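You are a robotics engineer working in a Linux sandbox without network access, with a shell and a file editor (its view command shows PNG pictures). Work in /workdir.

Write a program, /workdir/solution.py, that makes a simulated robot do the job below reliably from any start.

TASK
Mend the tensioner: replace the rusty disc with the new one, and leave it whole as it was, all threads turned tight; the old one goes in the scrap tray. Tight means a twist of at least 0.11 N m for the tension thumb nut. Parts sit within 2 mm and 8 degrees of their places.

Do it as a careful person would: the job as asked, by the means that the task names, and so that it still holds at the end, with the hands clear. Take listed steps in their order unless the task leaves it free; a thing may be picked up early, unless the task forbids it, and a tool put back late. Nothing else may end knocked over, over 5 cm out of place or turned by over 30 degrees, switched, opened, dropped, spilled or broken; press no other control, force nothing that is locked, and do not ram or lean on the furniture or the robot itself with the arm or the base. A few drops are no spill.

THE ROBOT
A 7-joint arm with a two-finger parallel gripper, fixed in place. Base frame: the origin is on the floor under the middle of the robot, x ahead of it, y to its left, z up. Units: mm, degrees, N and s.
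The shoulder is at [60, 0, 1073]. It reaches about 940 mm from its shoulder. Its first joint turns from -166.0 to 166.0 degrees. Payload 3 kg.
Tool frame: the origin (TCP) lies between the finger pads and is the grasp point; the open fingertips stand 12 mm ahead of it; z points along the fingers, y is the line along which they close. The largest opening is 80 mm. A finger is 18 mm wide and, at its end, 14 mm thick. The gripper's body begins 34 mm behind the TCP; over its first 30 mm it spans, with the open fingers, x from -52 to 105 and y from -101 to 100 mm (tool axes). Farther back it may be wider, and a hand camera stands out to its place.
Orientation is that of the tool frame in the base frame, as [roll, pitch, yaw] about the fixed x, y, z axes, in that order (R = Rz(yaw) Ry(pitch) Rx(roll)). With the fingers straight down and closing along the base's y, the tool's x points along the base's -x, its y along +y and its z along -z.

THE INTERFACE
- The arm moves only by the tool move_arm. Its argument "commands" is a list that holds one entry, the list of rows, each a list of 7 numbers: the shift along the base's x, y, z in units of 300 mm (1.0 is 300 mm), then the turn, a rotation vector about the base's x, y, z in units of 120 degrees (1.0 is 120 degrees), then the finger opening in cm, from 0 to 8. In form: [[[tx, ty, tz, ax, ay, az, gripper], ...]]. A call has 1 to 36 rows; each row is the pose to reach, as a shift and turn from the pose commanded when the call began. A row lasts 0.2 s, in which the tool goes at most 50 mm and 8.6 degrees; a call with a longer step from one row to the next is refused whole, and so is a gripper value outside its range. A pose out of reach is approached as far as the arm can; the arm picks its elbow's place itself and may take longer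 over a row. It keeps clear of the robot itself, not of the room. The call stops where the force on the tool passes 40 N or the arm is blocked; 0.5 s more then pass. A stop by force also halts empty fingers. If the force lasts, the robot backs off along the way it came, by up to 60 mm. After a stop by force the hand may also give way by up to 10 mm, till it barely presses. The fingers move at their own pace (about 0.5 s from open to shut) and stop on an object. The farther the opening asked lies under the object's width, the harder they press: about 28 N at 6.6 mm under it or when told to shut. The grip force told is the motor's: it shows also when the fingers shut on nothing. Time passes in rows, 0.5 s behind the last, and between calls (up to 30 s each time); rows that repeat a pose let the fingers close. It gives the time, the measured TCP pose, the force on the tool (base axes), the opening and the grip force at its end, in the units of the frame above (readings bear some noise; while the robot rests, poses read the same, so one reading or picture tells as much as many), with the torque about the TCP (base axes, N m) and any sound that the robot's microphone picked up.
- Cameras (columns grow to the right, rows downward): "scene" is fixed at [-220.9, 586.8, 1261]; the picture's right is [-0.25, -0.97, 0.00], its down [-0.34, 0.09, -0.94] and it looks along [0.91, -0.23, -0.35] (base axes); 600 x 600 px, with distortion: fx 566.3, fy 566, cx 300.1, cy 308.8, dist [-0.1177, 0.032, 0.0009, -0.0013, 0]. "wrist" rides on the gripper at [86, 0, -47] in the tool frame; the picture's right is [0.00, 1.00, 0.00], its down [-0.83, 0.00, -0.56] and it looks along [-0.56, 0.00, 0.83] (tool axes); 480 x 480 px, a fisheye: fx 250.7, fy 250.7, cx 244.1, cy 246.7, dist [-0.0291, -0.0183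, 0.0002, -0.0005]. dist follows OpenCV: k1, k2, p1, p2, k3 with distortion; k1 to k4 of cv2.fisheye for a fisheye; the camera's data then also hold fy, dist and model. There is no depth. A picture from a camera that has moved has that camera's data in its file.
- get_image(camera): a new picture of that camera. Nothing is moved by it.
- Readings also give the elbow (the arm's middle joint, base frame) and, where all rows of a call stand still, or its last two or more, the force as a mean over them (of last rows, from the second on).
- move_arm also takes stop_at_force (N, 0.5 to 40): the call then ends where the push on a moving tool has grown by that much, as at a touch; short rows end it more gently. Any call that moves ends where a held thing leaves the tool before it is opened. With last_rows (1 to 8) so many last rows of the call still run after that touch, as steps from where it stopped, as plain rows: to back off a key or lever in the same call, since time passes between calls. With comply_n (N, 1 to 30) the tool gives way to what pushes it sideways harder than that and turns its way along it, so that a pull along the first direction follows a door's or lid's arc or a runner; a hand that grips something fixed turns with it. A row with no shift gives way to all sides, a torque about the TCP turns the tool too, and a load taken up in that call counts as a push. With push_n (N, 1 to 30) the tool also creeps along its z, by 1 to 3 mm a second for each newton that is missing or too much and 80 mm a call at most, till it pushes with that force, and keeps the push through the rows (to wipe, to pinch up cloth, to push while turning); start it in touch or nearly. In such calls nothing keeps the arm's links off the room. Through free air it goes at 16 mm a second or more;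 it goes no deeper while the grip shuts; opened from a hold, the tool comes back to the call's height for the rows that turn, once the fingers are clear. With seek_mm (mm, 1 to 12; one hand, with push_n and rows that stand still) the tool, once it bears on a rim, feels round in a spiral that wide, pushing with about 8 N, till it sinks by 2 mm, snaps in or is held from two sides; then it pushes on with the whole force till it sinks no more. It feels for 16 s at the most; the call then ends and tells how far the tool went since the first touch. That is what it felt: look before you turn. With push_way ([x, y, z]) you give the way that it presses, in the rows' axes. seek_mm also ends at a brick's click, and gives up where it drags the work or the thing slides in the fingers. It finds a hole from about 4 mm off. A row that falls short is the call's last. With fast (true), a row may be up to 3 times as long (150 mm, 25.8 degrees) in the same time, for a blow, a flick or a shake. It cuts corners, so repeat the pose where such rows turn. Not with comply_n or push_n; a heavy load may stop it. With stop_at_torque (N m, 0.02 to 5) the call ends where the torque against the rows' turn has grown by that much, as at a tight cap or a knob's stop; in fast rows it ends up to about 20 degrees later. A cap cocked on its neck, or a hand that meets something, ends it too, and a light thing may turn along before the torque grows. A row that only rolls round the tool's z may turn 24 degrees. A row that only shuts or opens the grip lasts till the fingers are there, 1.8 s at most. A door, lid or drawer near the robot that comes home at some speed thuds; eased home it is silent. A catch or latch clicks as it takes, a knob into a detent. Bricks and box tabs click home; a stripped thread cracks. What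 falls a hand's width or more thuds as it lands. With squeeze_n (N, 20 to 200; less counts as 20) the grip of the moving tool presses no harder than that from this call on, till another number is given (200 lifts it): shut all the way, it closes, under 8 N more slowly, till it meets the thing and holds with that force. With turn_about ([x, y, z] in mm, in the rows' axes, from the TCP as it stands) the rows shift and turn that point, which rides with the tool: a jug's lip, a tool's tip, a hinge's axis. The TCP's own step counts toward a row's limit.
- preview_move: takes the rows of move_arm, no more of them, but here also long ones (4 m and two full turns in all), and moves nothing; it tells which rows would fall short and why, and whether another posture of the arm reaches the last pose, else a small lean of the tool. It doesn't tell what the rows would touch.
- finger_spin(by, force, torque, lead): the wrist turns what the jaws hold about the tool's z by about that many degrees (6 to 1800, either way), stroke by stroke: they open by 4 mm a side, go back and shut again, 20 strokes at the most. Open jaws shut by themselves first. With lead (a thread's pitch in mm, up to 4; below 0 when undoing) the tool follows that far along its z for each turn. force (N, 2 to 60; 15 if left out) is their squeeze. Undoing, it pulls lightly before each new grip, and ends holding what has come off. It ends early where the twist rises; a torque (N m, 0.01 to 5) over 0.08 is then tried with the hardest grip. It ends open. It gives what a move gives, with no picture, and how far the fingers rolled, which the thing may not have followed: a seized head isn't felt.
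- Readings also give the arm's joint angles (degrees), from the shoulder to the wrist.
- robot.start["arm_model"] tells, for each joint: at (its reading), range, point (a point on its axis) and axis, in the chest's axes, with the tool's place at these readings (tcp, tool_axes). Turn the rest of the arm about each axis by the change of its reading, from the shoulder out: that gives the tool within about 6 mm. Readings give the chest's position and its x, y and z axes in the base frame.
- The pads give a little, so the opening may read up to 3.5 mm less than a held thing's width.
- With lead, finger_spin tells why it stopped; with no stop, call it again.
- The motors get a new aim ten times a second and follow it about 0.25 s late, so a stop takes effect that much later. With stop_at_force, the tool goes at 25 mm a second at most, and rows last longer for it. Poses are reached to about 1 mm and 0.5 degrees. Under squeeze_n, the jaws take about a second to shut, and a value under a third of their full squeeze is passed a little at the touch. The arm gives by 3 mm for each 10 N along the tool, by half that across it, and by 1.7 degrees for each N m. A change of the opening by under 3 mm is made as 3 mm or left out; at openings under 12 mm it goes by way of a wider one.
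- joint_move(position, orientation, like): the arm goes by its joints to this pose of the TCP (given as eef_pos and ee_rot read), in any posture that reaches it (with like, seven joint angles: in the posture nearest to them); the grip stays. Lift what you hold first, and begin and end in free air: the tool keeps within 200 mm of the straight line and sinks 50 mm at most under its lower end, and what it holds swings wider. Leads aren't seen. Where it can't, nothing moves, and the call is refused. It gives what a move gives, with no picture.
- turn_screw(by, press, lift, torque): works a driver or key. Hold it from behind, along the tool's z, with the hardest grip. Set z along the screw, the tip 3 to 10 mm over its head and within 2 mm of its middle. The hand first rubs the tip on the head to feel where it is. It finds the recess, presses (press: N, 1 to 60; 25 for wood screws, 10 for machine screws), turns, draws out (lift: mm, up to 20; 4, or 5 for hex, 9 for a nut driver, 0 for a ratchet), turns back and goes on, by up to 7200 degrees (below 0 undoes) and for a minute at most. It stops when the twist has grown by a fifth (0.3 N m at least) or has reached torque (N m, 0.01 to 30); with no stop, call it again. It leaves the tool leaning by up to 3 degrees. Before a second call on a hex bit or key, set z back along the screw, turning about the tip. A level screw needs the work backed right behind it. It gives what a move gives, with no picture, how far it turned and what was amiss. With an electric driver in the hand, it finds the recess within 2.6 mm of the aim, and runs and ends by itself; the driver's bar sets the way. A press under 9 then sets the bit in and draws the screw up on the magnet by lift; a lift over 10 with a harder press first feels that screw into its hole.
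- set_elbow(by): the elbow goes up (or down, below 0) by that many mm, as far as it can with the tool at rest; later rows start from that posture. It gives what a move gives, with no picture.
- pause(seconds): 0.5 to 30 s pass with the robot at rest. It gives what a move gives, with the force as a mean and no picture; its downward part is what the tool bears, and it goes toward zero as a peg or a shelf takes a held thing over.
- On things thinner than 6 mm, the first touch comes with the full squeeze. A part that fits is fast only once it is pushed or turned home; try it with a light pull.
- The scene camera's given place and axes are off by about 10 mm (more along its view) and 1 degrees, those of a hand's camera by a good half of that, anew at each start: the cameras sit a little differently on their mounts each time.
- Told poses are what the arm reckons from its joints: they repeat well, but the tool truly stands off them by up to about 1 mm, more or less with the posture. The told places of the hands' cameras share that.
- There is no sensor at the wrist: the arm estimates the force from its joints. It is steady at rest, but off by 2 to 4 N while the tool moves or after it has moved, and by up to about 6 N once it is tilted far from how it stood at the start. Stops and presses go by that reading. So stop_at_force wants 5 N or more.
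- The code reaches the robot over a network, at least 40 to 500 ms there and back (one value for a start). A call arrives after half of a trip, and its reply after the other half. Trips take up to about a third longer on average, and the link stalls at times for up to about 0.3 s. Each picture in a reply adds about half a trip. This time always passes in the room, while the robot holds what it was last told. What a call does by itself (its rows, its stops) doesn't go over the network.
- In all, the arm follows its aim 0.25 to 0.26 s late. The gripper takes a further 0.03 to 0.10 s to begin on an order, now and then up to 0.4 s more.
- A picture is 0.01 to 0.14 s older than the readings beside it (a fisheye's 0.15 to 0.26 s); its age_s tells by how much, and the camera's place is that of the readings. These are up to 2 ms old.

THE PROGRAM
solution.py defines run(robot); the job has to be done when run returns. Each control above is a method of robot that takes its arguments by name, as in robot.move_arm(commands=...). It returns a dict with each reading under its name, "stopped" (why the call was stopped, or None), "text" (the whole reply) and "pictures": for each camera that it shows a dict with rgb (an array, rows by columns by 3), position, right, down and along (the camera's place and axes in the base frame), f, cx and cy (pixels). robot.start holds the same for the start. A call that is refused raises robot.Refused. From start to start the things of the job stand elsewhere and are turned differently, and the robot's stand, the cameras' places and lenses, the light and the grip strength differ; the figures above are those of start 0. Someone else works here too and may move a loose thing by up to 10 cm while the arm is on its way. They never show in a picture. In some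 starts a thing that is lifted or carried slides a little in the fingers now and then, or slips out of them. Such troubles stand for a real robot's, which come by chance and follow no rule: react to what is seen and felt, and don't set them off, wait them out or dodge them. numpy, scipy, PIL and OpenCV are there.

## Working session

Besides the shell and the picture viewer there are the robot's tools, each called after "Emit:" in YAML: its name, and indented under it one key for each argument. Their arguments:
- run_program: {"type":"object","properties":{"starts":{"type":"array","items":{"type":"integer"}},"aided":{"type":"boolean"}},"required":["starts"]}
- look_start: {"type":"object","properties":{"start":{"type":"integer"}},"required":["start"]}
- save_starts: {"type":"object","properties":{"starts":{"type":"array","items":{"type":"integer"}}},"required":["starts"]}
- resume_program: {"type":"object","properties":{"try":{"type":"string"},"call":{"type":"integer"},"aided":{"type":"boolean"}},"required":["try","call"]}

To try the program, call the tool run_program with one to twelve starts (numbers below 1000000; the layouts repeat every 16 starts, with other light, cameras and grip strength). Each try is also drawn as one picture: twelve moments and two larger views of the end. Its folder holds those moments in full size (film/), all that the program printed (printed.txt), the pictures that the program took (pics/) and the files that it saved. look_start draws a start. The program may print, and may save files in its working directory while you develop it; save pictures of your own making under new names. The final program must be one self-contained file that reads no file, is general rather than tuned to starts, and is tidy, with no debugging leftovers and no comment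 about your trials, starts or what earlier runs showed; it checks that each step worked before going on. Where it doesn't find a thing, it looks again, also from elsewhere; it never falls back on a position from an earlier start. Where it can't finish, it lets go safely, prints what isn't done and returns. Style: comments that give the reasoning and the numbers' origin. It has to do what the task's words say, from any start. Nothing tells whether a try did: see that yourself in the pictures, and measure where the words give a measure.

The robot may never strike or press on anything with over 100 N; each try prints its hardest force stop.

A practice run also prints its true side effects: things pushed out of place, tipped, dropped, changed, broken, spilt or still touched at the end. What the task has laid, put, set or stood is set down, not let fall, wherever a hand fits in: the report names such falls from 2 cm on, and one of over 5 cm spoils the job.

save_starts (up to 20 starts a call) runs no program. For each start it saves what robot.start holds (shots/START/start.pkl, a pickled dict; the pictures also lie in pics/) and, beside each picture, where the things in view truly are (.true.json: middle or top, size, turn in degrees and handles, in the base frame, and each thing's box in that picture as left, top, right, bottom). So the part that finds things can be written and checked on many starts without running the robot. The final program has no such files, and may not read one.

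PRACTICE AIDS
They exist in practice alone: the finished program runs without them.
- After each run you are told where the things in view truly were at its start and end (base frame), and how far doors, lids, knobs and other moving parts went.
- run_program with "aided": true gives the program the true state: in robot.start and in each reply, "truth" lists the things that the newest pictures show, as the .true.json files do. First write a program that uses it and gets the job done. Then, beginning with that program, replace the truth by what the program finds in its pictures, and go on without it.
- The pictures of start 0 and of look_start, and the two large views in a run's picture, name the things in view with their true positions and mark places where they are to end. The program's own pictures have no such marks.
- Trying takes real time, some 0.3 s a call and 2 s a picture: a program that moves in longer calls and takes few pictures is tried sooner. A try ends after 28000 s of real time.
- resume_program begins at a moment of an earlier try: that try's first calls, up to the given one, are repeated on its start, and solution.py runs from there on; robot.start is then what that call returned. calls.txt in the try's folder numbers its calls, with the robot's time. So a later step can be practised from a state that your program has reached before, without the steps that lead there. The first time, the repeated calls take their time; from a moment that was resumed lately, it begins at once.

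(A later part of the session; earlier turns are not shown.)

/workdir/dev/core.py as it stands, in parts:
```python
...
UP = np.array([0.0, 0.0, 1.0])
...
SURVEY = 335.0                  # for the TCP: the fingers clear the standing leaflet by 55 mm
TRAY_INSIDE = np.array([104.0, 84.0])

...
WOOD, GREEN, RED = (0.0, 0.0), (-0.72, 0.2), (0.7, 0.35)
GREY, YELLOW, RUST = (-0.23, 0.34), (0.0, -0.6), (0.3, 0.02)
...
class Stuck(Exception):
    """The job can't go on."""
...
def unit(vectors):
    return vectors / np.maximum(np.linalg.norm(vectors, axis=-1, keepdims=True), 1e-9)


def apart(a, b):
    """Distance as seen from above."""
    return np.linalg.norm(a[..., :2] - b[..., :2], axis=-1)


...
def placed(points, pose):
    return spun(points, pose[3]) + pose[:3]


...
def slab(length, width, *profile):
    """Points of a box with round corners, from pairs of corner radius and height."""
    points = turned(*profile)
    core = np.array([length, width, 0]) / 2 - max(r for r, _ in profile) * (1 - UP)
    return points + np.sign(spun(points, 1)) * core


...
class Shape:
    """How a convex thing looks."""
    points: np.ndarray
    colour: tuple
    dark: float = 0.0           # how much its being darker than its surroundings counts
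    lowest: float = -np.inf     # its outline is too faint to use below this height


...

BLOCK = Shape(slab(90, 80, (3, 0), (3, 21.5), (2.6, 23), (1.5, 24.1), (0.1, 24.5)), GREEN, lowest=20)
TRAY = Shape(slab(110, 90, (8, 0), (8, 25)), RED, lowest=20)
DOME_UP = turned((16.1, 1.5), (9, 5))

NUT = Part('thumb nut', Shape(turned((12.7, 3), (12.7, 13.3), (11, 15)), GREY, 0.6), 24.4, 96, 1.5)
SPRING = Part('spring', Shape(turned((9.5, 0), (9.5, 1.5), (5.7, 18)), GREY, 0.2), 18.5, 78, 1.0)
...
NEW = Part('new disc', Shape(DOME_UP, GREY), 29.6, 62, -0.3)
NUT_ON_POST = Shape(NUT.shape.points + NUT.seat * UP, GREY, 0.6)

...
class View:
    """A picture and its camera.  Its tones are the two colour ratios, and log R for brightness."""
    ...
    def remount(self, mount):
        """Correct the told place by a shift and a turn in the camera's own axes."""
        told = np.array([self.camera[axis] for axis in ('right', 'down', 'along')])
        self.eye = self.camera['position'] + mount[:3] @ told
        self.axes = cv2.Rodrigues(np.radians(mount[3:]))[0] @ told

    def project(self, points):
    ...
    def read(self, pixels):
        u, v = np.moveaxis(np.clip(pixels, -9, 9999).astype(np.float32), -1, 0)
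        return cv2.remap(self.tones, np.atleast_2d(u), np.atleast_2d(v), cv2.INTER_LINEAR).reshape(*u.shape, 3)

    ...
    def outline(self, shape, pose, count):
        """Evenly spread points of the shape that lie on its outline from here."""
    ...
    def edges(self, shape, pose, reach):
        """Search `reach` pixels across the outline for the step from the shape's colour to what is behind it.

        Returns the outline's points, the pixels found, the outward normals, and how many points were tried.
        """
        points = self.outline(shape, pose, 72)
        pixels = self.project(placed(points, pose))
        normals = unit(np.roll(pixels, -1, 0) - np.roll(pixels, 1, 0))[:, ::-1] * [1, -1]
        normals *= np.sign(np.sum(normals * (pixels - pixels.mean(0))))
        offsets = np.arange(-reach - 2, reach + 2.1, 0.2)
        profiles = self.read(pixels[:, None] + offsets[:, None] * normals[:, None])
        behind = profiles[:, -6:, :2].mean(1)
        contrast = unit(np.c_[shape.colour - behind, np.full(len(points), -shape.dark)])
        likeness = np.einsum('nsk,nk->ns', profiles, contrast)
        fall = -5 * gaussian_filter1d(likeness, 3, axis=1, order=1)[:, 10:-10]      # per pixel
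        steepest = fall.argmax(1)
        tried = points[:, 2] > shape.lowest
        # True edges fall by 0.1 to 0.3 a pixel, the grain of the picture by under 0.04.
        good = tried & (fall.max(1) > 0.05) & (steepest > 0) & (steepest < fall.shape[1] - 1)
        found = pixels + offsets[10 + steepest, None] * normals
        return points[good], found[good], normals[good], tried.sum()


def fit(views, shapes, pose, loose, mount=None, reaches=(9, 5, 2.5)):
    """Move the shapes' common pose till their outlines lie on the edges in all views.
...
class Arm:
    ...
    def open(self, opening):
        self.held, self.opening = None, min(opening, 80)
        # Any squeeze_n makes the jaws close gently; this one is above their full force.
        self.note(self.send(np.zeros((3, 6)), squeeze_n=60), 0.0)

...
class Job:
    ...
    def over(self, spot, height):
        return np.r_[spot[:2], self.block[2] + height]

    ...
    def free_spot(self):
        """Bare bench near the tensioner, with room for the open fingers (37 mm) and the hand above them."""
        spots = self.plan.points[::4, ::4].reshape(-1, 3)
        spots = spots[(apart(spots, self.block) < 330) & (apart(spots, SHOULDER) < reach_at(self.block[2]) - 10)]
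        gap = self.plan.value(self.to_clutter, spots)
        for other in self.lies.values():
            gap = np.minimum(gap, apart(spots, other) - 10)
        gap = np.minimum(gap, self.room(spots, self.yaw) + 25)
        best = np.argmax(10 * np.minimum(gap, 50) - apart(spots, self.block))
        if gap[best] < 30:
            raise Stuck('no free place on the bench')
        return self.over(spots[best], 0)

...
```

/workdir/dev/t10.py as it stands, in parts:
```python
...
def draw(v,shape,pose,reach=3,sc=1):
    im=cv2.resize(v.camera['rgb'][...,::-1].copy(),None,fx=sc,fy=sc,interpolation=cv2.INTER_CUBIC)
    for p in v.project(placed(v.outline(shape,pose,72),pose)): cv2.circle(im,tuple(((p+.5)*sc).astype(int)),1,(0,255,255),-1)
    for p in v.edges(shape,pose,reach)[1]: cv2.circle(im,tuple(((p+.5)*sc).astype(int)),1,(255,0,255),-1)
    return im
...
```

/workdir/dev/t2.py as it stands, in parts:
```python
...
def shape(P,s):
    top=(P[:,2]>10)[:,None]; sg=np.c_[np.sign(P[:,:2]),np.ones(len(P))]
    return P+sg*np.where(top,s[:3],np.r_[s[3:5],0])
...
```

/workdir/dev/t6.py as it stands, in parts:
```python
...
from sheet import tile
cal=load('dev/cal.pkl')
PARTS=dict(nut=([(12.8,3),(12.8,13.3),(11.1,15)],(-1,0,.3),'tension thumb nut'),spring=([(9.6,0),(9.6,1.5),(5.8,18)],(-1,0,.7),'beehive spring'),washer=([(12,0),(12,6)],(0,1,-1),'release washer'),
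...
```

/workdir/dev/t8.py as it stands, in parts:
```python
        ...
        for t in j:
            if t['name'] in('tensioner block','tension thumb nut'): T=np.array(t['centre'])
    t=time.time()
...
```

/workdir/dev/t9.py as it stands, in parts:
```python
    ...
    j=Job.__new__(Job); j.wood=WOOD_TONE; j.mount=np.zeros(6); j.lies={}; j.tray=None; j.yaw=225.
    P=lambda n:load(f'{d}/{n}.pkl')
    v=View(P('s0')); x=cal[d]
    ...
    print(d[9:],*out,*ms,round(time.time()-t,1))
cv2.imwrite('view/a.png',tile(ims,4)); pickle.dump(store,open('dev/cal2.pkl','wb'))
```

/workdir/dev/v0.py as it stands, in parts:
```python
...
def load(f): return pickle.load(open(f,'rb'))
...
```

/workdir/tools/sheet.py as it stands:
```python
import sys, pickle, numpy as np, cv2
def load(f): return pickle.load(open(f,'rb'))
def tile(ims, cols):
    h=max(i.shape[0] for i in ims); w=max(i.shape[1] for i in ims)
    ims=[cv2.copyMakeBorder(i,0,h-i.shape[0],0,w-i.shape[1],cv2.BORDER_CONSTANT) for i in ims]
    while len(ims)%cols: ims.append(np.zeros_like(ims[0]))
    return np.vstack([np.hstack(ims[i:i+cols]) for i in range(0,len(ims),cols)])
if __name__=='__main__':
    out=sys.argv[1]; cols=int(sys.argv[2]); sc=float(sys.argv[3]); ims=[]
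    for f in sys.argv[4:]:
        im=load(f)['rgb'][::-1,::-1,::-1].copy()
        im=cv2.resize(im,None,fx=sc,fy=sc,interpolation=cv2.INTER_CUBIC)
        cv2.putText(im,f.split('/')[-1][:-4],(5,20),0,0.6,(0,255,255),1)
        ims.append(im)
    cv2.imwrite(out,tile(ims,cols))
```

View /workdir/view/a.png

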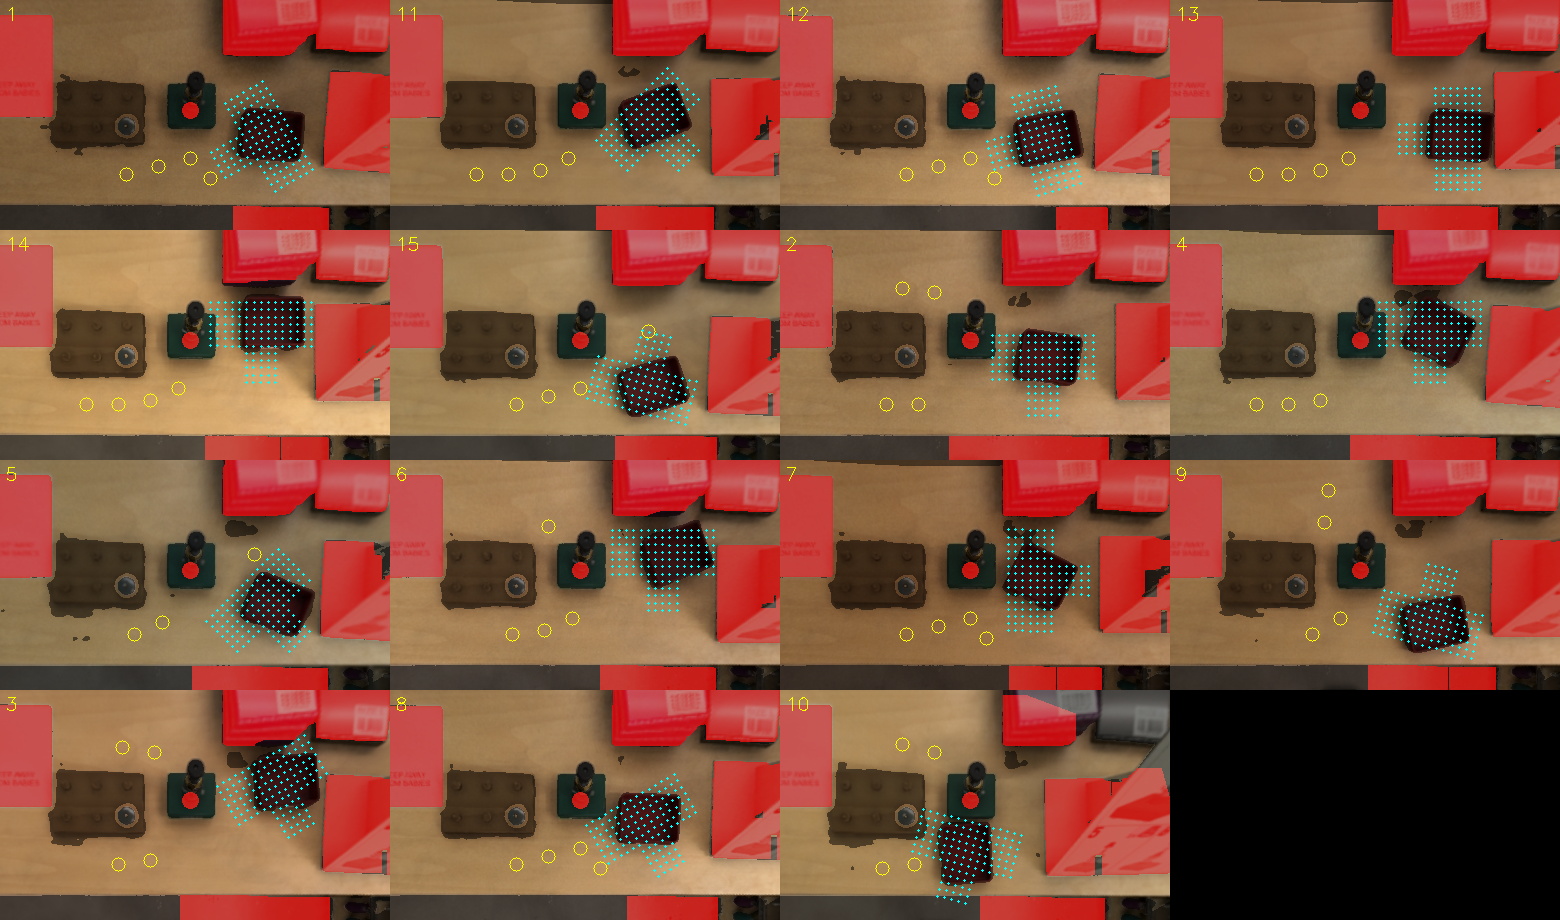

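```bash
cd /workdir && export OMP_NUM_THREADS=1 OPENBLAS_NUM_THREADS=1 && cat > dev/t11.py <<'EOF'
# joint fit of edge bleed (px) and shape sizes per start
import sys; sys.path.insert(0,'dev'); sys.path.insert(0,'tools')
from core import *
import pickle,glob,time
from sheet import tile,load
np.set_printoptions(precision=2,suppress=True,linewidth=200)
cal=load('dev/cal2.pkl'); old=load('dev/cal.pkl')
for d,(pose,mount,wood) in cal.items():
    P=lambda n:load(f'{d}/{n}.pkl')
    views=[View(P(n),wood,mount) for n in ['s0','c0','c5','c4','c3','c2','s1','c1']]
    M=[(v,k,*v.edges(s,pose,2.5)) for v in views for k,s in enumerate([BLOCK,NUT_ON_POST])]
    def res(x,split=False):
        for v in views: v.remount(x[3:9])
        ps=np.r_[x[:2],820,x[2]]
        r=[np.sum((v.project(placed(p*([1+x[11]/45,1+x[12]/40,1] if k==0 else [1+x[13]/12.7,1+x[13]/12.7,1]),ps))-f)*n,1)-x[9+k] for v,k,p,f,n,_ in M]
        return r if split else np.concatenate(r+[x[3:6]/20,x[6:9]/2,x[11:]*W])
    out=[]
    for W in (100,.1):
        x=least_squares(res,np.r_[pose[:2],pose[3],mount,0,0,0,0,0],loss='cauchy',f_scale=.5).x
        r=res(x,True); out+=[x[3:9]-old[d][:6],x[9:],np.array([1.48*np.median(np.abs(np.concatenate(r[k::2]))) for k in(0,1)])]
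    print(d[14:],*out)
EOF
python3 dev/t11.py; sed -n 1,200p dev/v0.py | grep -n "def green\|def dark" -A4; cat dev/t6.py
```

```text
1 [ 0.55  0.23  1.11 -0.04  0.16 -0.09] [ 0.68  0.42 -0.    0.    0.  ] [0.38 0.53] [ 0.57  0.15  1.2  -0.01  0.17 -0.1 ] [ 0.43  0.39 -0.31 -0.12 -0.02] [0.37 0.52]
11 [-0.07  0.36  0.55 -0.1  -0.01  0.08] [ 0.55  0.33 -0.    0.   -0.  ] [0.4  0.41] [-0.04  0.37  0.66 -0.09  0.    0.07] [ 0.44  0.19 -0.19 -0.01 -0.11] [0.39 0.41]
12 [-0.01  0.13  0.12 -0.01  0.    0.01] [ 0.46  0.24 -0.    0.    0.  ] [0.35 0.44] [-0.07  0.04 -0.11  0.01 -0.02  0.03] [0.61 0.43 0.16 0.21 0.15] [0.32 0.45]
13 [ 0.27  0.01  0.57  0.01  0.08 -0.08] [ 0.57  0.33 -0.    0.   -0.  ] [0.39 0.37] [ 0.34  0.07  0.76  0.01  0.11 -0.1 ] [ 0.43  0.14 -0.21 -0.06 -0.15] [0.36 0.36]
14 [-0.23  0.35  0.31 -0.11 -0.09  0.27] [ 0.5   0.27 -0.    0.    0.  ] [0.4  0.42] [-0.24  0.31  0.28 -0.09 -0.1   0.27] [ 0.51  0.29 -0.02  0.1   0.02] [0.33 0.43]
15 [ 0.34  0.29  1.01 -0.06  0.1  -0.12] [ 0.63  0.45 -0.    0.   -0.  ] [0.38 0.42] [ 0.39  0.3   1.19 -0.05  0.12 -0.14] [ 0.29  0.3  -0.42 -0.2  -0.12] [0.36 0.41]
2 [ 0.34 -0.05  0.48  0.05  0.1  -0.13] [ 0.44  0.25 -0.    0.    0.  ] [0.35 0.4 ] [ 0.34 -0.12  0.45  0.07  0.1  -0.13] [ 0.46  0.26 -0.08  0.18  0.01] [0.33 0.39]
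4 [ 0.6   0.77  1.68 -0.16  0.18 -0.22] [ 0.79  0.56 -0.    0.   -0.  ] [0.46 0.53] [ 0.67  0.88  1.88 -0.17  0.2  -0.26] [ 0.76  0.26 -0.06 -0.03 -0.24] [0.47 0.5 ]
5 [ 0.24 -0.1   0.63  0.05  0.07 -0.21] [ 0.68  0.6  -0.    0.    0.  ] [0.32 0.35] [ 0.22 -0.23  0.52  0.09  0.07 -0.2 ] [ 0.6   0.71 -0.12  0.07  0.09] [0.34 0.34]
6 [ 0.2   0.05  0.55  0.03  0.06 -0.08] [ 0.48  0.28 -0.    0.    0.  ] [0.33 0.39] [ 0.13 -0.11  0.25  0.07  0.04 -0.05] [0.58 0.52 0.1  0.23 0.19] [0.34 0.39]
7 [ 0.43 -0.08  0.53  0.12  0.14 -0.23] [ 0.39  0.25 -0.    0.    0.  ] [0.4  0.41] [ 0.4  -0.17  0.42  0.14  0.12 -0.22] [ 0.41  0.36 -0.02  0.11  0.08] [0.39 0.39]
9 [ 0.11 -0.1   0.1   0.03  0.04  0.  ] [ 0.55  0.37 -0.    0.    0.  ] [0.44 0.41] [ 0.06 -0.24 -0.22  0.06  0.02  0.04] [0.88 0.66 0.33 0.44 0.24] [0.36 0.38]
3 [ 0.45  0.07  0.84  0.02  0.14 -0.2 ] [ 0.58  0.32 -0.    0.    0.  ] [0.37 0.4 ] [ 0.4   0.02  0.69  0.03  0.13 -0.18] [0.79 0.38 0.2  0.3  0.05] [0.34 0.38]
8 [ 0.34  0.29  0.76 -0.06  0.12 -0.15] [ 0.46  0.34 -0.    0.    0.  ] [0.39 0.35] [ 0.33  0.27  0.75 -0.05  0.11 -0.15] [0.49 0.35 0.   0.08 0.01] [0.41 0.34]
10 [ 0.18  0.56  0.32 -0.04 -0.08 -0.06] [ 0.52  0.39 -0.    0.   -0.  ] [0.84 0.79] [ 0.35  0.44  0.7   0.01 -0.01 -0.11] [ 0.19  0.25 -0.66  0.1  -0.12] [0.49 0.76]
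53:def green(v): return v.rgb[...,1]-.78*v.rgb[...,0]
54:def dark(v): return -v.rgb[...,1]
import sys; sys.path.insert(0,'dev'); sys.path.insert(0,'tools')
from cal import *
from sheet import tile
cal=load('dev/cal.pkl')
PARTS=dict(nut=([(12.8,3),(12.8,13.3),(11.1,15)],(-1,0,.3),'tension thumb nut'),spring=([(9.6,0),(9.6,1.5),(5.8,18)],(-1,0,.7),'beehive spring'),washer=([(12,0),(12,6)],(0,1,-1),'release washer'),
 disc=([(15.9,5)],(-1,0,1),'disc'),new=([(15.9,1.5),(9,5)],(-1,0,1),'disc'))
def fit(views,solid,w,pose,freez):
    x=np.array(pose[:3],float)
    for reach in (8,4,2.5):
        obs=[]
        for v in views:
            uv=v.project(place(turned([(24,0)]),np.r_[x,0])); wood=np.median(sample(v.rgb,uv[None])[0],0)
            obs.append((v,*edges(v,np.log(v.rgb+8)@np.float32(w),solid,np.r_[x,0],reach,60)))
        def res(y): return np.concatenate([np.sum((v.project(P+y[:3])-m)*n,1)-y[3] for v,P,m,n in obs]+[[(y[2]-pose[2])*(.01 if freez else 100)]])
        o=least_squares(res,np.r_[x,0],loss='cauchy',f_scale=reach/4); x=o.x[:3]
    return o.x,np.sum(np.abs(o.fun)<1)/60/len(views),obs
ims=[]
for name,(prof,w,tn) in PARTS.items():
    R=[]
    for d in DIRS:
        try: ps=[load(f'{d}/{name}_{k}.pkl') for k in ('high','over','shut2')]
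        except Exception: continue
        vs=[View(p) for p in ps[:2]]
        for v in vs: v.remount(cal[d][:6])
        T=np.r_[ps[1]['eef_pos'][:2],840 if name=='new' else 820]; S=turned(prof)
        a,qa,_=fit(vs[:1],S,w,T,0); b,qb,obs=fit(vs[1:],S,w,T,0); c,qc,_=fit(vs,S,w,T,1)
        tt=[np.array(t['centre']) for t in (ps[1]['truth'] or []) if t['name']==tn and np.linalg.norm(np.array(t['centre'])-T)<20]
        e=b[:2]-tt[0][:2] if tt else [np.nan]*2
        U=np.array([1,-1])/2**.5; V=np.array([1,1])/2**.5
        R.append(np.r_[(a-b)[:2]@U,(a-b)[:2]@V,e@U,e@V,c[2]-T[2],b[3],qa,qb,qc])
        if d in DIRS[:4]:
            v,P,m,n=obs[0]; im=cv2.resize(v.p['rgb'][...,::-1],None,fx=4,fy=4,interpolation=cv2.INTER_CUBIC); uv=v.project(P+b[:3])
            for p,q in zip(uv,m): cv2.circle(im,tuple(((p+.5)*4).astype(int)),1,(0,255,255),-1); cv2.circle(im,tuple(((q+.5)*4).astype(int)),1,(0,0,255),-1)
            k=(uv.mean(0)*4).astype(int); ims.append(im[k[1]-130:k[1]+130,k[0]-150:k[0]+150][::-1,::-1])
    R=np.array(R); print(name,'mean',np.nanmean(R,0),'\n   sd',np.nanstd(R,0),'min q',R[:,6:].min(0))
cv2.imwrite('view/a.png',tile([ims[j*4+i] for i in range(4) for j in range(5)],5))
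```

```bash
cd /workdir && export OMP_NUM_THREADS=1 OPENBLAS_NUM_THREADS=1 && python3 - <<'EOF'
s=open('dev/core.py').read()
s=s.replace("""    lowest: float = -np.inf     # its outline is too faint to use below this height
""","""    bleed: float = 0.0          # pixels by which blur lets the bright bench eat into it
    lowest: float = -np.inf     # its outline is too faint to use below this height
""")
s=s.replace("GREEN, lowest=20)","GREEN, bleed=0.5, lowest=20)").replace("RED, lowest=20)","RED, bleed=0.5, lowest=20)")
s=s.replace("GREY, 0.6), 24.4","GREY, 0.6, 0.3), 24.4").replace("NUT.seat * UP, GREY, 0.6)","NUT.seat * UP, GREY, 0.6, 0.3)")
s=s.replace("found = pixels + offsets[10 + steepest, None] * normals","found = pixels + (offsets[10 + steepest, None] + shape.bleed) * normals")
s=s.replace("""        best = np.argmax(10 * np.minimum(gap, 50) - apart(spots, self.block))
        if gap[best] < 30:
            raise Stuck('no free place on the bench')
        return self.over(spots[best], 0)""","""        spots, gap = spots[gap > 30], gap[gap > 30]
        if not len(spots):
            raise Stuck('no free place on the bench')
        return self.over(spots[np.argmax(10 * np.minimum(gap, 45) - apart(spots, self.block))], 0)""")
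open('dev/core.py','w').write(s)
EOF
python3 dev/t9.py | cut -c1-190
cat > dev/t12.py <<'EOF'
import sys; sys.path.insert(0,'dev'); sys.path.insert(0,'tools')
from t10 import *
cal=load('dev/cal2.pkl'); ims=[]
for d in ['runs/014_start15','runs/014_start9','runs/014_start1','runs/013_start10']:
    pose,mount,wood=cal[d]
    for n in ['s0','c0','tray1']:
        try: v=View(load(f'{d}/{n}.pkl'),wood,mount)
        except FileNotFoundError: v=View(load(f'{d}/c3.pkl'),wood,mount)
        tr=[q for q in load(f'{d}/s0.pkl')['truth'] if q['name']=='scrap tray'][0]
        if n=='s0': print(tr)
        T=np.r_[tr['top'][:2],820,tr['yaw']]
        im=draw(v,TRAY,T,3,3); k=(v.project(T[:3])*3).astype(int); im=cv2.copyMakeBorder(im,300,300,300,300,0); ims.append(im[k[1]+100:k[1]+500,k[0]+80:k[0]+520])
cv2.imwrite('view/b.png',tile([ims[j*3+i] for i in range(3) for j in range(4)],4))
EOF
python3 dev/t12.py
```

```text
start1 [-0.97 -2.22 -7.27] [ 0.1  -0.06] [ 1.01 -0.38] 0.65 0.74 [-0.04  0.03] [ 0.5  -0.02  0.57  0.04  0.15 -0.1 ] 
     tray [-3.6   1.45] 0.6 0.94 165 25.0 [0.39 0.6 ] 0.8 [0.25 0.14] 0.86 [1.24 0.4 ] 0.82 4.6
start11 [1.38 0.17 6.64] [-0.25 -0.28] [ 1.02 -0.08] 0.68 0.66 [-0.02 -0.04] [-0.07  0.33  0.46 -0.08 -0.01  0.08] 
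     tray [-2.38 -0.81] -0.3 0.94 270 26.0 [-0.13  0.24] 0.78 [-0.09 -0.18] 0.8 [-0.26  0.16] 0.78 4.5
start12 [-6.22 -6.15 -0.86] [-0.08  0.12] [-1.57  1.35] 0.7 0.69 [-0.01  0.03] [ 0.    0.2   0.29 -0.04  0.01  0.01] 
     tray [-3.75  0.83] -0.2 0.94 150 28.0 [-0.07 -0.21] 0.8 [0.59 0.08] 0.88 [ 0.75 -0.44] 0.82 4.4
start13 [ 6.22  1.68 -0.07] [ 0.13 -0.19] [ 0.88 -0.35] 0.67 0.7 [-0.05 -0.  ] [ 0.32 -0.05  0.48  0.03  0.1  -0.1 ] 
     tray [-2.61  1.4 ] 0.1 0.94 135 30.0 [-0.82 -0.31] 0.78 [-1.14 -0.1 ] 0.82 [-0.91 -0.38] 0.76 4.3
start14 [-3.12  5.52 -0.8 ] [-0.07  0.02] [ 0.89 -0.01] 0.65 0.59 [0.04 0.01] [-0.22  0.37  0.39 -0.11 -0.09  0.27] 
     tray [-4.24  0.09] 1.0 0.97 225 8.0 [0.03 0.11] 0.78 [-0.06  0.35] 0.86 [ 0.41 -0.02] 0.78 4.0
start15 [ 1.34 -1.62  2.09] [-0.14 -0.16] [ 3.11 -2.74] 0.65 0.67 [-0.02  0.04] [ 0.28  0.05  0.51  0.01  0.08 -0.11] 
     tray [-2.82  2.35] 0.4 0.82 390 26.0 [-0.    0.35] 0.76 [0.17 0.4 ] 0.82 [0.9  0.74] 0.8 4.3
start2 [ 7.8  9.6 -9.8] [-0.08 -0.02] [-2.04  1.96] 0.71 0.68 [ 0.03 -0.02] [ 0.38  0.13  0.72 -0.01  0.11 -0.14] 
     tray [-4.37  0.67] -0.2 0.91 225 26.0 [0.08 0.31] 0.83 [-0.09  0.31] 0.85 [-0.23  0.42] 0.81 4.3
start4 [9.45 8.32 2.49] [-0.09 -0.23] [0.42 0.25] 0.68 0.55 [0.05 0.04] [ 0.52  0.02  0.7   0.05  0.15 -0.19] 
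     tray [-2.42  2.48] -1.0 0.94 225 18.0 [-0.26  0.25] 0.81 [0.06 0.11] 0.83 [-0.11  0.12] 0.81 4.4
start5 [ 5.96  2.06 -9.28] [-0.13 -0.01] [ 2.9  -2.89] 0.65 0.65 [-0.05  0.03] [ 0.19 -0.48 -0.25  0.17  0.06 -0.23] 
     tray [-5.92  3.37] -1.0 0.89 270 26.0 [ 0.26 -0.14] 0.78 [0.23 0.4 ] 0.86 [0.35 0.37] 0.84 4.1
start6 [-3.1  -0.09  3.79] [-0.01  0.06] [ 0.53 -0.04] 0.67 0.65 [0.02 0.03] [ 0.22  0.1   0.62  0.01  0.08 -0.09] 
     tray [-4.64  0.65] -0.6 0.94 225 10.0 [ 0.02 -0.02] 0.78 [0.4 0.2] 0.88 [0.27 0.08] 0.78 4.3
start7 [-8.98  2.73 16.49] [-0.19 -0.29] [ 2.1  -2.67] 0.67 0.67 [0.09 0.08] [ 0.47  0.09  0.76  0.06  0.15 -0.24] 
     tray [-3.64  1.81] -0.2 0.94 315 26.0 [ 0.24 -0.1 ] 0.84 4.2
start9 [-0.5   1.56 -3.89] [0.15 0.17] [0.87 0.11] 0.68 0.73 [-0.02 -0.01] [ 0.11 -0.19 -0.07  0.06  0.04 -0.02] 
     tray [-3.55  1.67] -1.2 0.78 390 18.0 [0.03 1.37] 0.84 [-0.04  0.05] 0.86 [-0.02  0.36] 0.78 4.3
start3 [  8.2    9.85 -11.38] [-0.14  0.17] [-1.74  1.84] 0.65 0.63 [0.08 0.04] [ 0.41 -0.    0.63  0.04  0.13 -0.17] 
     tray [-4.56  1.34] 0.9 0.97 255 6.0 [-0.24 -0.02] 0.8 [ 0.03 -0.08] 0.85 [-0.04  0.12] 0.83 4.1
start8 [-3.96 -1.29  1.55] [-0.15 -0.42] [ 3.65 -1.67] 0.68 0.71 [-0.02  0.01] [ 0.33  0.32  0.76 -0.07  0.11 -0.16] 
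     tray [-3.19  0.96] -0.3 0.94 255 34.0 [-0.38 -0.44] 0.74 [0.08 0.11] 0.82 [-0.36  0.06] 0.78 4.0
start10 [ 0.24 -1.21 -5.62] [-0.83 -1.12] [-1.23 -0.88] 0.42 0.54 [-0.2   0.67] [ 0.16  0.47  0.41 -0.02 -0.08 -0.09] 
     tray [-2.28  1.67] -0.3 0.76 210 25.0 [0.37 0.42] 0.82 [-0.14  0.21] 0.86 [-0.36 -0.08] 0.8 4.6
{'name': 'scrap tray', 'top': [569.0, 376.0, 824.0], 'size': [104.0, 84.0], 'yaw': -29.0}
{'name': 'scrap tray', 'top': [528.0, 256.0, 824.0], 'size': [104.0, 84.0], 'yaw': -33.0}
{'name': 'scrap tray', 'top': [716.0, 359.0, 824.0], 'size': [104.0, 84.0], 'yaw': -50.0}
{'name': 'scrap tray', 'top': [494.0, 363.0, 824.0], 'size': [104.0, 84.0], 'yaw': -132.0}
```

View /workdir/view/b.png

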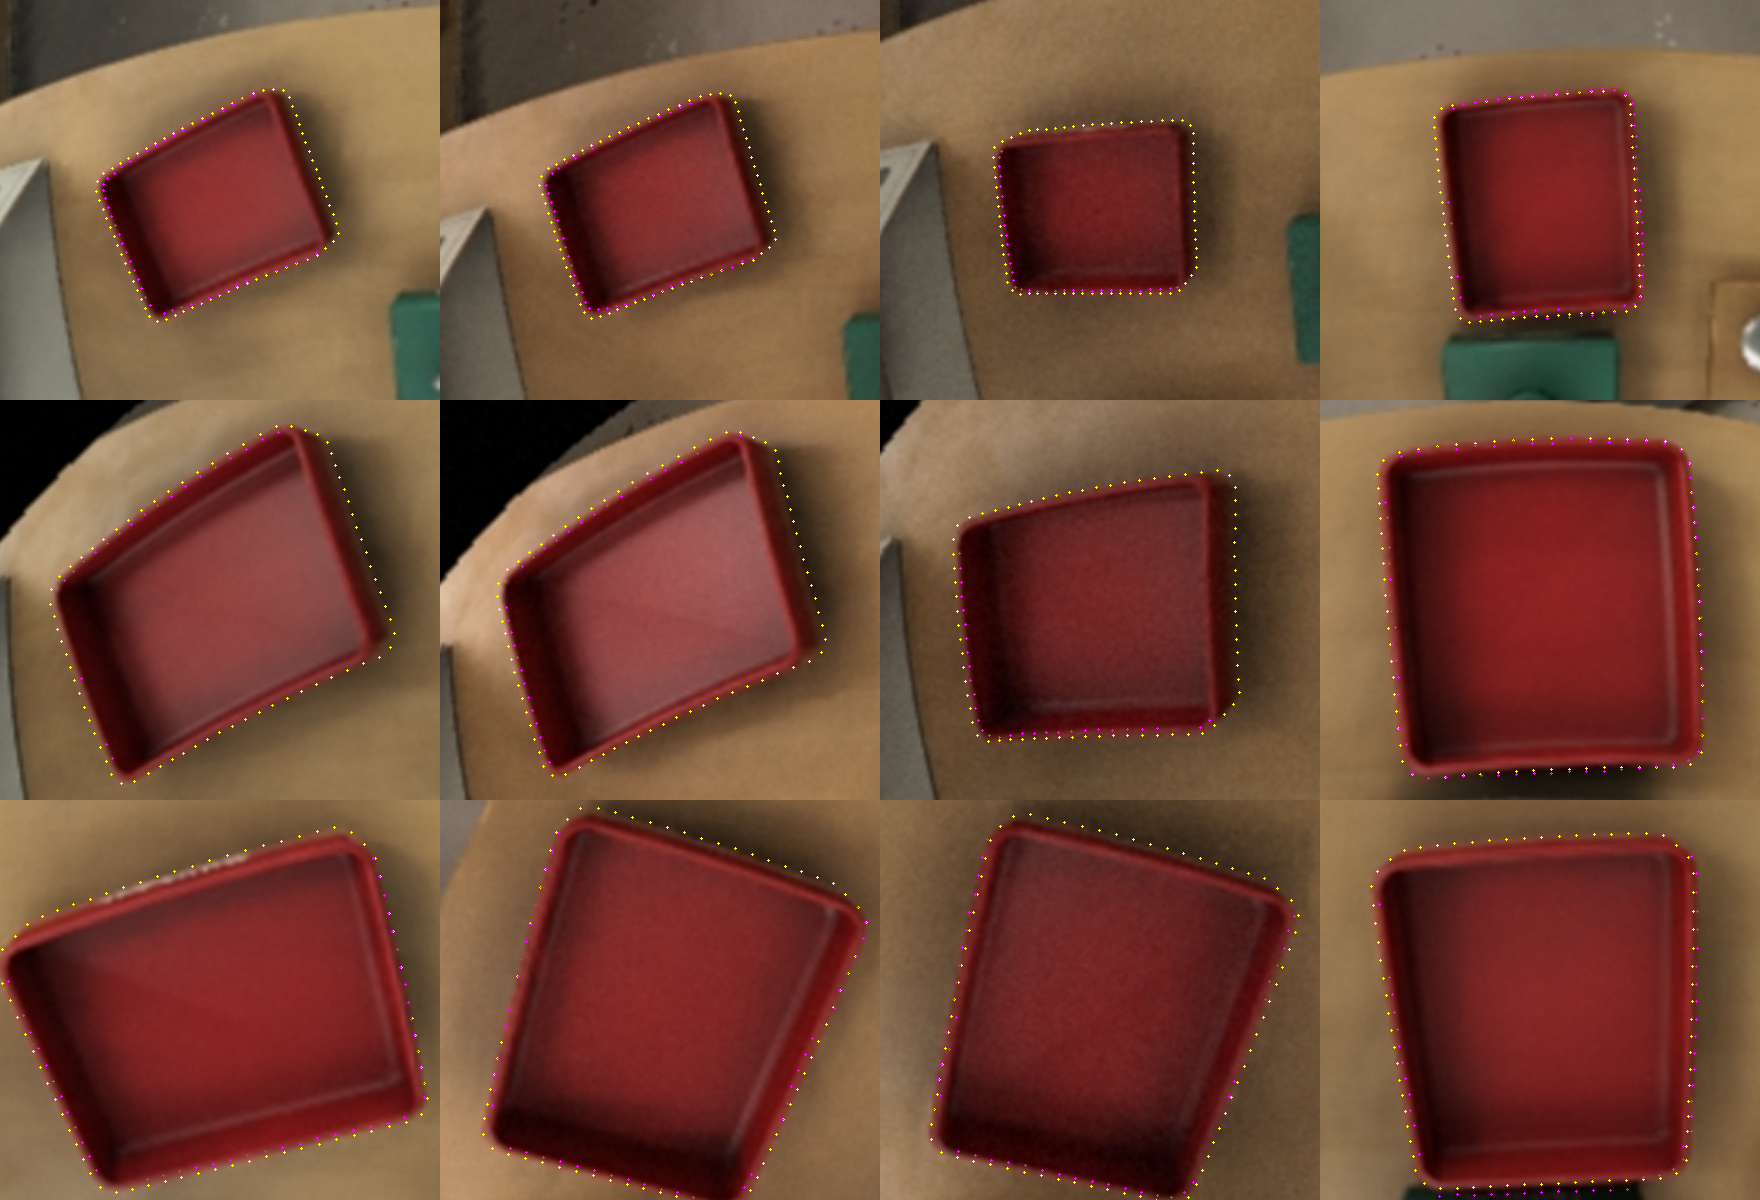

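```bash
cd /workdir && export OMP_NUM_THREADS=1 OPENBLAS_NUM_THREADS=1 && cat > dev/t13.py <<'EOF'
import sys; sys.path.insert(0,'dev'); sys.path.insert(0,'tools')
from t10 import *
cal=load('dev/cal2.pkl'); obs=[]
for d,(pose,mount,wood) in cal.items():
    t0=load(f'{d}/s0.pkl')['truth']; tr=[q for q in t0 if q['name']=='scrap tray'][0]; bl=[q for q in t0 if q['name']=='tensioner block'][0]
    T=np.r_[tr['top'][:2]+pose[:2]-bl['centre'][:2],820,tr['yaw']]
    for n in ['s0','c0','tray1']:
        try: obs.append((View(load(f'{d}/{n}.pkl'),wood,mount),T))
        except FileNotFoundError: pass
def shape(x): return Shape(slab(x[0],x[1],(x[2]-x[3],2),(x[2],x[4])),RED,bleed=.5)
x=np.array([108,88,8,2,24.])
from scipy.spatial import cKDTree
for it in range(3):
    F=[v.edges(shape(x),T,4 if it==0 else 2.5) for v,T in obs]
    def res(x):
        s=shape(x); r=[]
        for (v,T),(p,f,n,_) in zip(obs,F):
            q=v.project(placed(v.outline(s,T,400),T)); k=cKDTree(q).query(f)[1]; r.append(np.sum((q[k]-f)*n,1))
        return np.concatenate(r)
    o=least_squares(res,x,loss='cauchy',f_scale=.7,diff_step=.02,max_nfev=8); x=o.x; print(x,1.48*np.median(np.abs(o.fun)))
E=np.array([np.r_[(r:=fit([v],[shape(x)],T,[1,1,0,1]))[0]-T,r[2]] for v,T in obs]); print(E.mean(0),E.std(0),np.abs(E).max(0),np.sort(E[:,4]))
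EOF
python3 dev/t13.py
```

```text
[108.93  88.82   7.22   1.67  21.87] 0.8749265771242624
[109.07  88.91   6.87   1.65  21.81] 0.7972831616774873
[109.1   88.93   6.87   1.68  21.8 ] 0.8707555881333887
[-0.09  0.75  0.   -0.08  0.86] [0.72 0.94 0.   0.48 0.08] [2.14 2.83 0.   1.97 0.96] [0.65 0.71 0.74 0.74 0.75 0.76 0.76 0.76 0.78 0.78 0.79 0.81 0.81 0.81 0.82 0.82 0.83 0.85 0.86 0.86 0.86 0.86 0.86 0.88 0.89 0.89 0.92 0.92 0.92 0.92 0.92 0.93 0.93 0.93 0.93 0.93 0.94 0.94 0.94
 0.94 0.94 0.96 0.96 0.96]
```

```bash
cd /workdir && export OMP_NUM_THREADS=1 OPENBLAS_NUM_THREADS=1 && python3 - <<'EOF'
s=open('dev/core.py').read()
s=s.replace("TRAY = Shape(slab(110, 90, (8, 0), (8, 25)), RED, bleed=0.5, lowest=20)","TRAY = Shape(slab(109, 89, (5.3, 2), (7, 22)), RED, bleed=0.5)")
s=s.replace("TRAY_INSIDE = np.array([104.0, 84.0])","TRAY_INSIDE = np.array([101.0, 81.0])")
open('dev/core.py','w').write(s)
EOF
cat > dev/t12.py <<'EOF'
import sys; sys.path.insert(0,'dev'); sys.path.insert(0,'tools')
from t10 import *
cal=load('dev/cal2.pkl'); ims=[]
d='runs/013_start10'; pose,mount,wood=cal[d]
for n in ['s0','c0','c5','c4','c3','c2','s1','c1']:
    v=View(load(f'{d}/{n}.pkl'),wood,mount); b,_,m=fit([v],[BLOCK],pose,[1,1,0,1]); print(n,b-pose,m,v.camera['eef_pos'],v.camera['ee_rot'],[q['centre'] for q in v.camera['truth'] if q['name']=='tensioner block'])
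    ims.append(draw(v,BLOCK,pose))
cv2.imwrite('view/b.png',tile(ims,4))
EOF
python3 dev/t12.py
```

```text
s0 [0.18 0.4  0.   0.01] 0.88 [512.1, 414.0, 1150.1] [179.8, 0.0, -135.2] [[576.0, 435.0, 874.0]]
c0 [ 0.63 -0.59  0.    0.08] 0.8235294117647058 [576.0, 434.6, 1020.2] [180.0, 0.1, -135.1] [[576.0, 435.0, 874.0]]
c5 [-1.77 -2.47  0.   -0.12] 0.803921568627451 [576.3, 435.6, 1020.6] [-179.9, 0.0, 35.0] [[576.0, 435.0, 874.0]]
c4 [-2.31 -2.28  0.   -0.35] 0.6530612244897959 [576.0, 435.2, 959.9] [180.0, 0.1, 35.1] [[576.0, 435.0, 874.0]]
c3 [-0.99 -1.01  0.    0.65] 0.5384615384615384 [575.6, 434.8, 960.3] [-179.9, 0.2, -50.0] [[576.0, 435.0, 874.0]]
c2 [ 1.56 -1.24  0.    0.28] 0.6346153846153846 [575.5, 435.3, 960.7] [-180.0, 0.1, 140.0] [[576.0, 435.0, 874.0]]
s1 [0.03 0.66 0.   0.92] 0.7058823529411765 [448.7, 505.9, 1049.8] [179.9, 0.0, -135.2] [[576.0, 435.0, 874.0]]
c1 [0.21 0.52 0.   0.1 ] 0.82 [576.3, 435.2, 960.1] [180.0, 0.1, -135.1] [[576.0, 435.0, 874.0]]
```

View /workdir/view/b.png

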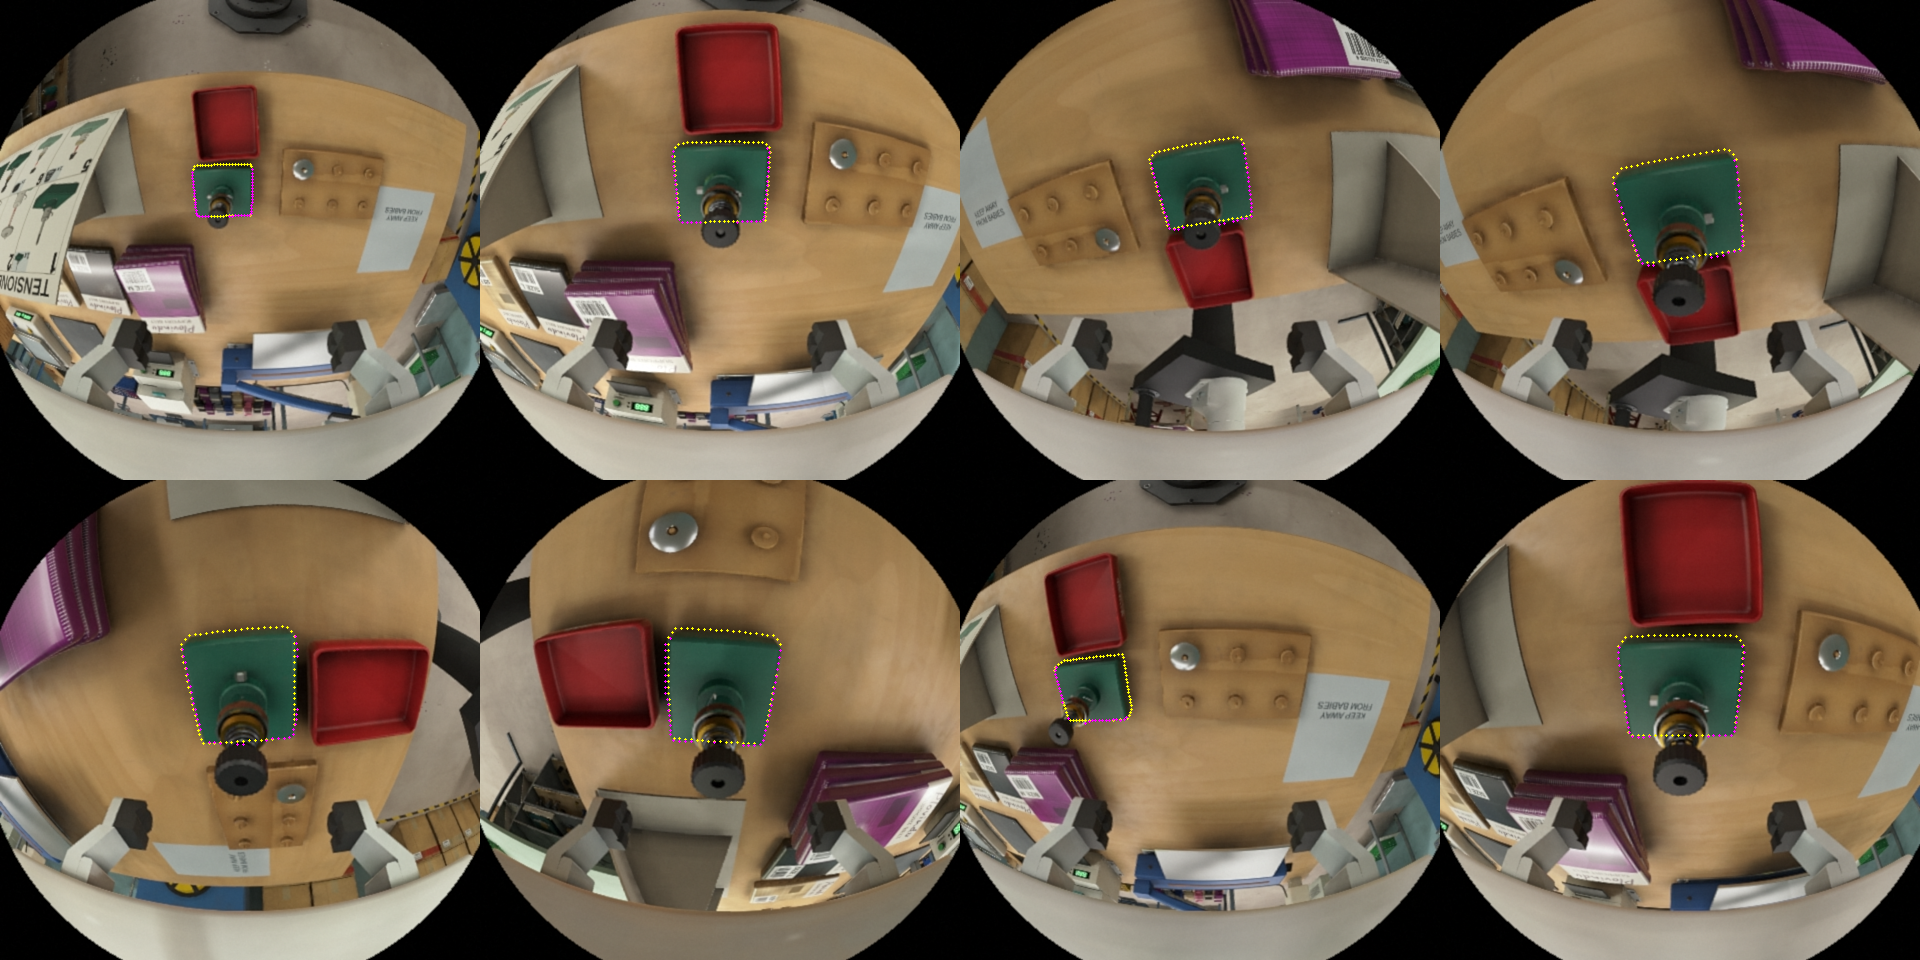

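```bash
cd /workdir && export OMP_NUM_THREADS=1 OPENBLAS_NUM_THREADS=1 && cat > dev/t12.py <<'EOF'
import sys; sys.path.insert(0,'dev'); sys.path.insert(0,'tools')
from t10 import *
cal=load('dev/cal2.pkl'); ims=[]
d='runs/013_start10'; pose,mount,wood=cal[d]
for n in ['c5','c4','c3','c2']:
    v=View(load(f'{d}/{n}.pkl'),wood,mount)
    k=(v.project(pose[:3]+24*UP)*5).astype(int)
    im=draw(v,BLOCK,pose,4,5); im=np.clip(255*(im/255.)**.6,0,255).astype(np.uint8); ims.append(im[k[1]-300:k[1]+400,k[0]-400:k[0]+400])
    p=pose[:3]+np.array([-1,-1,0])/2**.5*40+np.array([1,-1,0])/2**.5*33+24*UP; a=v.project(p); b=v.project(p+np.array([-1,-1,0])); nn=unit(b-a)
    print(n); print(v.read(a+np.arange(-5,9)[:,None]*nn).T)
cv2.imwrite('view/b.png',tile(ims,2))
EOF
python3 dev/t12.py
```

```text
c5
[[-0.76 -0.77 -0.76 -0.71 -0.59 -0.42 -0.26 -0.1   0.01  0.07  0.11  0.15  0.2   0.24]
 [ 0.18  0.18  0.18  0.18  0.17  0.16  0.13  0.07  0.03  0.02  0.03  0.03  0.02  0.03]
 [ 3.96  3.96  3.97  4.03  4.17  4.35  4.42  4.43  4.46  4.51  4.55  4.59  4.62  4.65]]
c4
[[-0.71 -0.71 -0.69 -0.62 -0.48 -0.29 -0.13 -0.03  0.03  0.06  0.08  0.09  0.1   0.12]
 [ 0.2   0.2   0.19  0.18  0.17  0.15  0.1   0.06  0.04  0.04  0.03  0.03  0.04  0.05]
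 [ 4.03  4.05  4.07  4.15  4.31  4.5   4.61  4.66  4.69  4.7   4.71  4.71  4.72  4.73]]
c3
[[-0.83 -0.82 -0.78 -0.74 -0.71 -0.64 -0.49 -0.28 -0.08  0.02  0.05  0.06  0.06  0.06]
 [ 0.17  0.17  0.17  0.17  0.16  0.14  0.11  0.05 -0.   -0.01 -0.01 -0.   -0.01 -0.03]
 [ 3.91  3.93  4.01  4.11  4.12  4.1   4.06  4.03  4.06  4.11  4.13  4.12  4.1   4.08]]
c2
[[-0.53 -0.54 -0.54 -0.48 -0.34 -0.2  -0.1  -0.04 -0.02 -0.01 -0.    0.    0.01  0.  ]
 [ 0.24  0.23  0.2   0.16  0.13  0.11  0.1   0.09  0.08  0.08  0.07  0.06  0.05  0.05]
 [ 4.44  4.42  4.35  4.33  4.48  4.69  4.84  4.91  4.93  4.93  4.93  4.92  4.91  4.91]]
```

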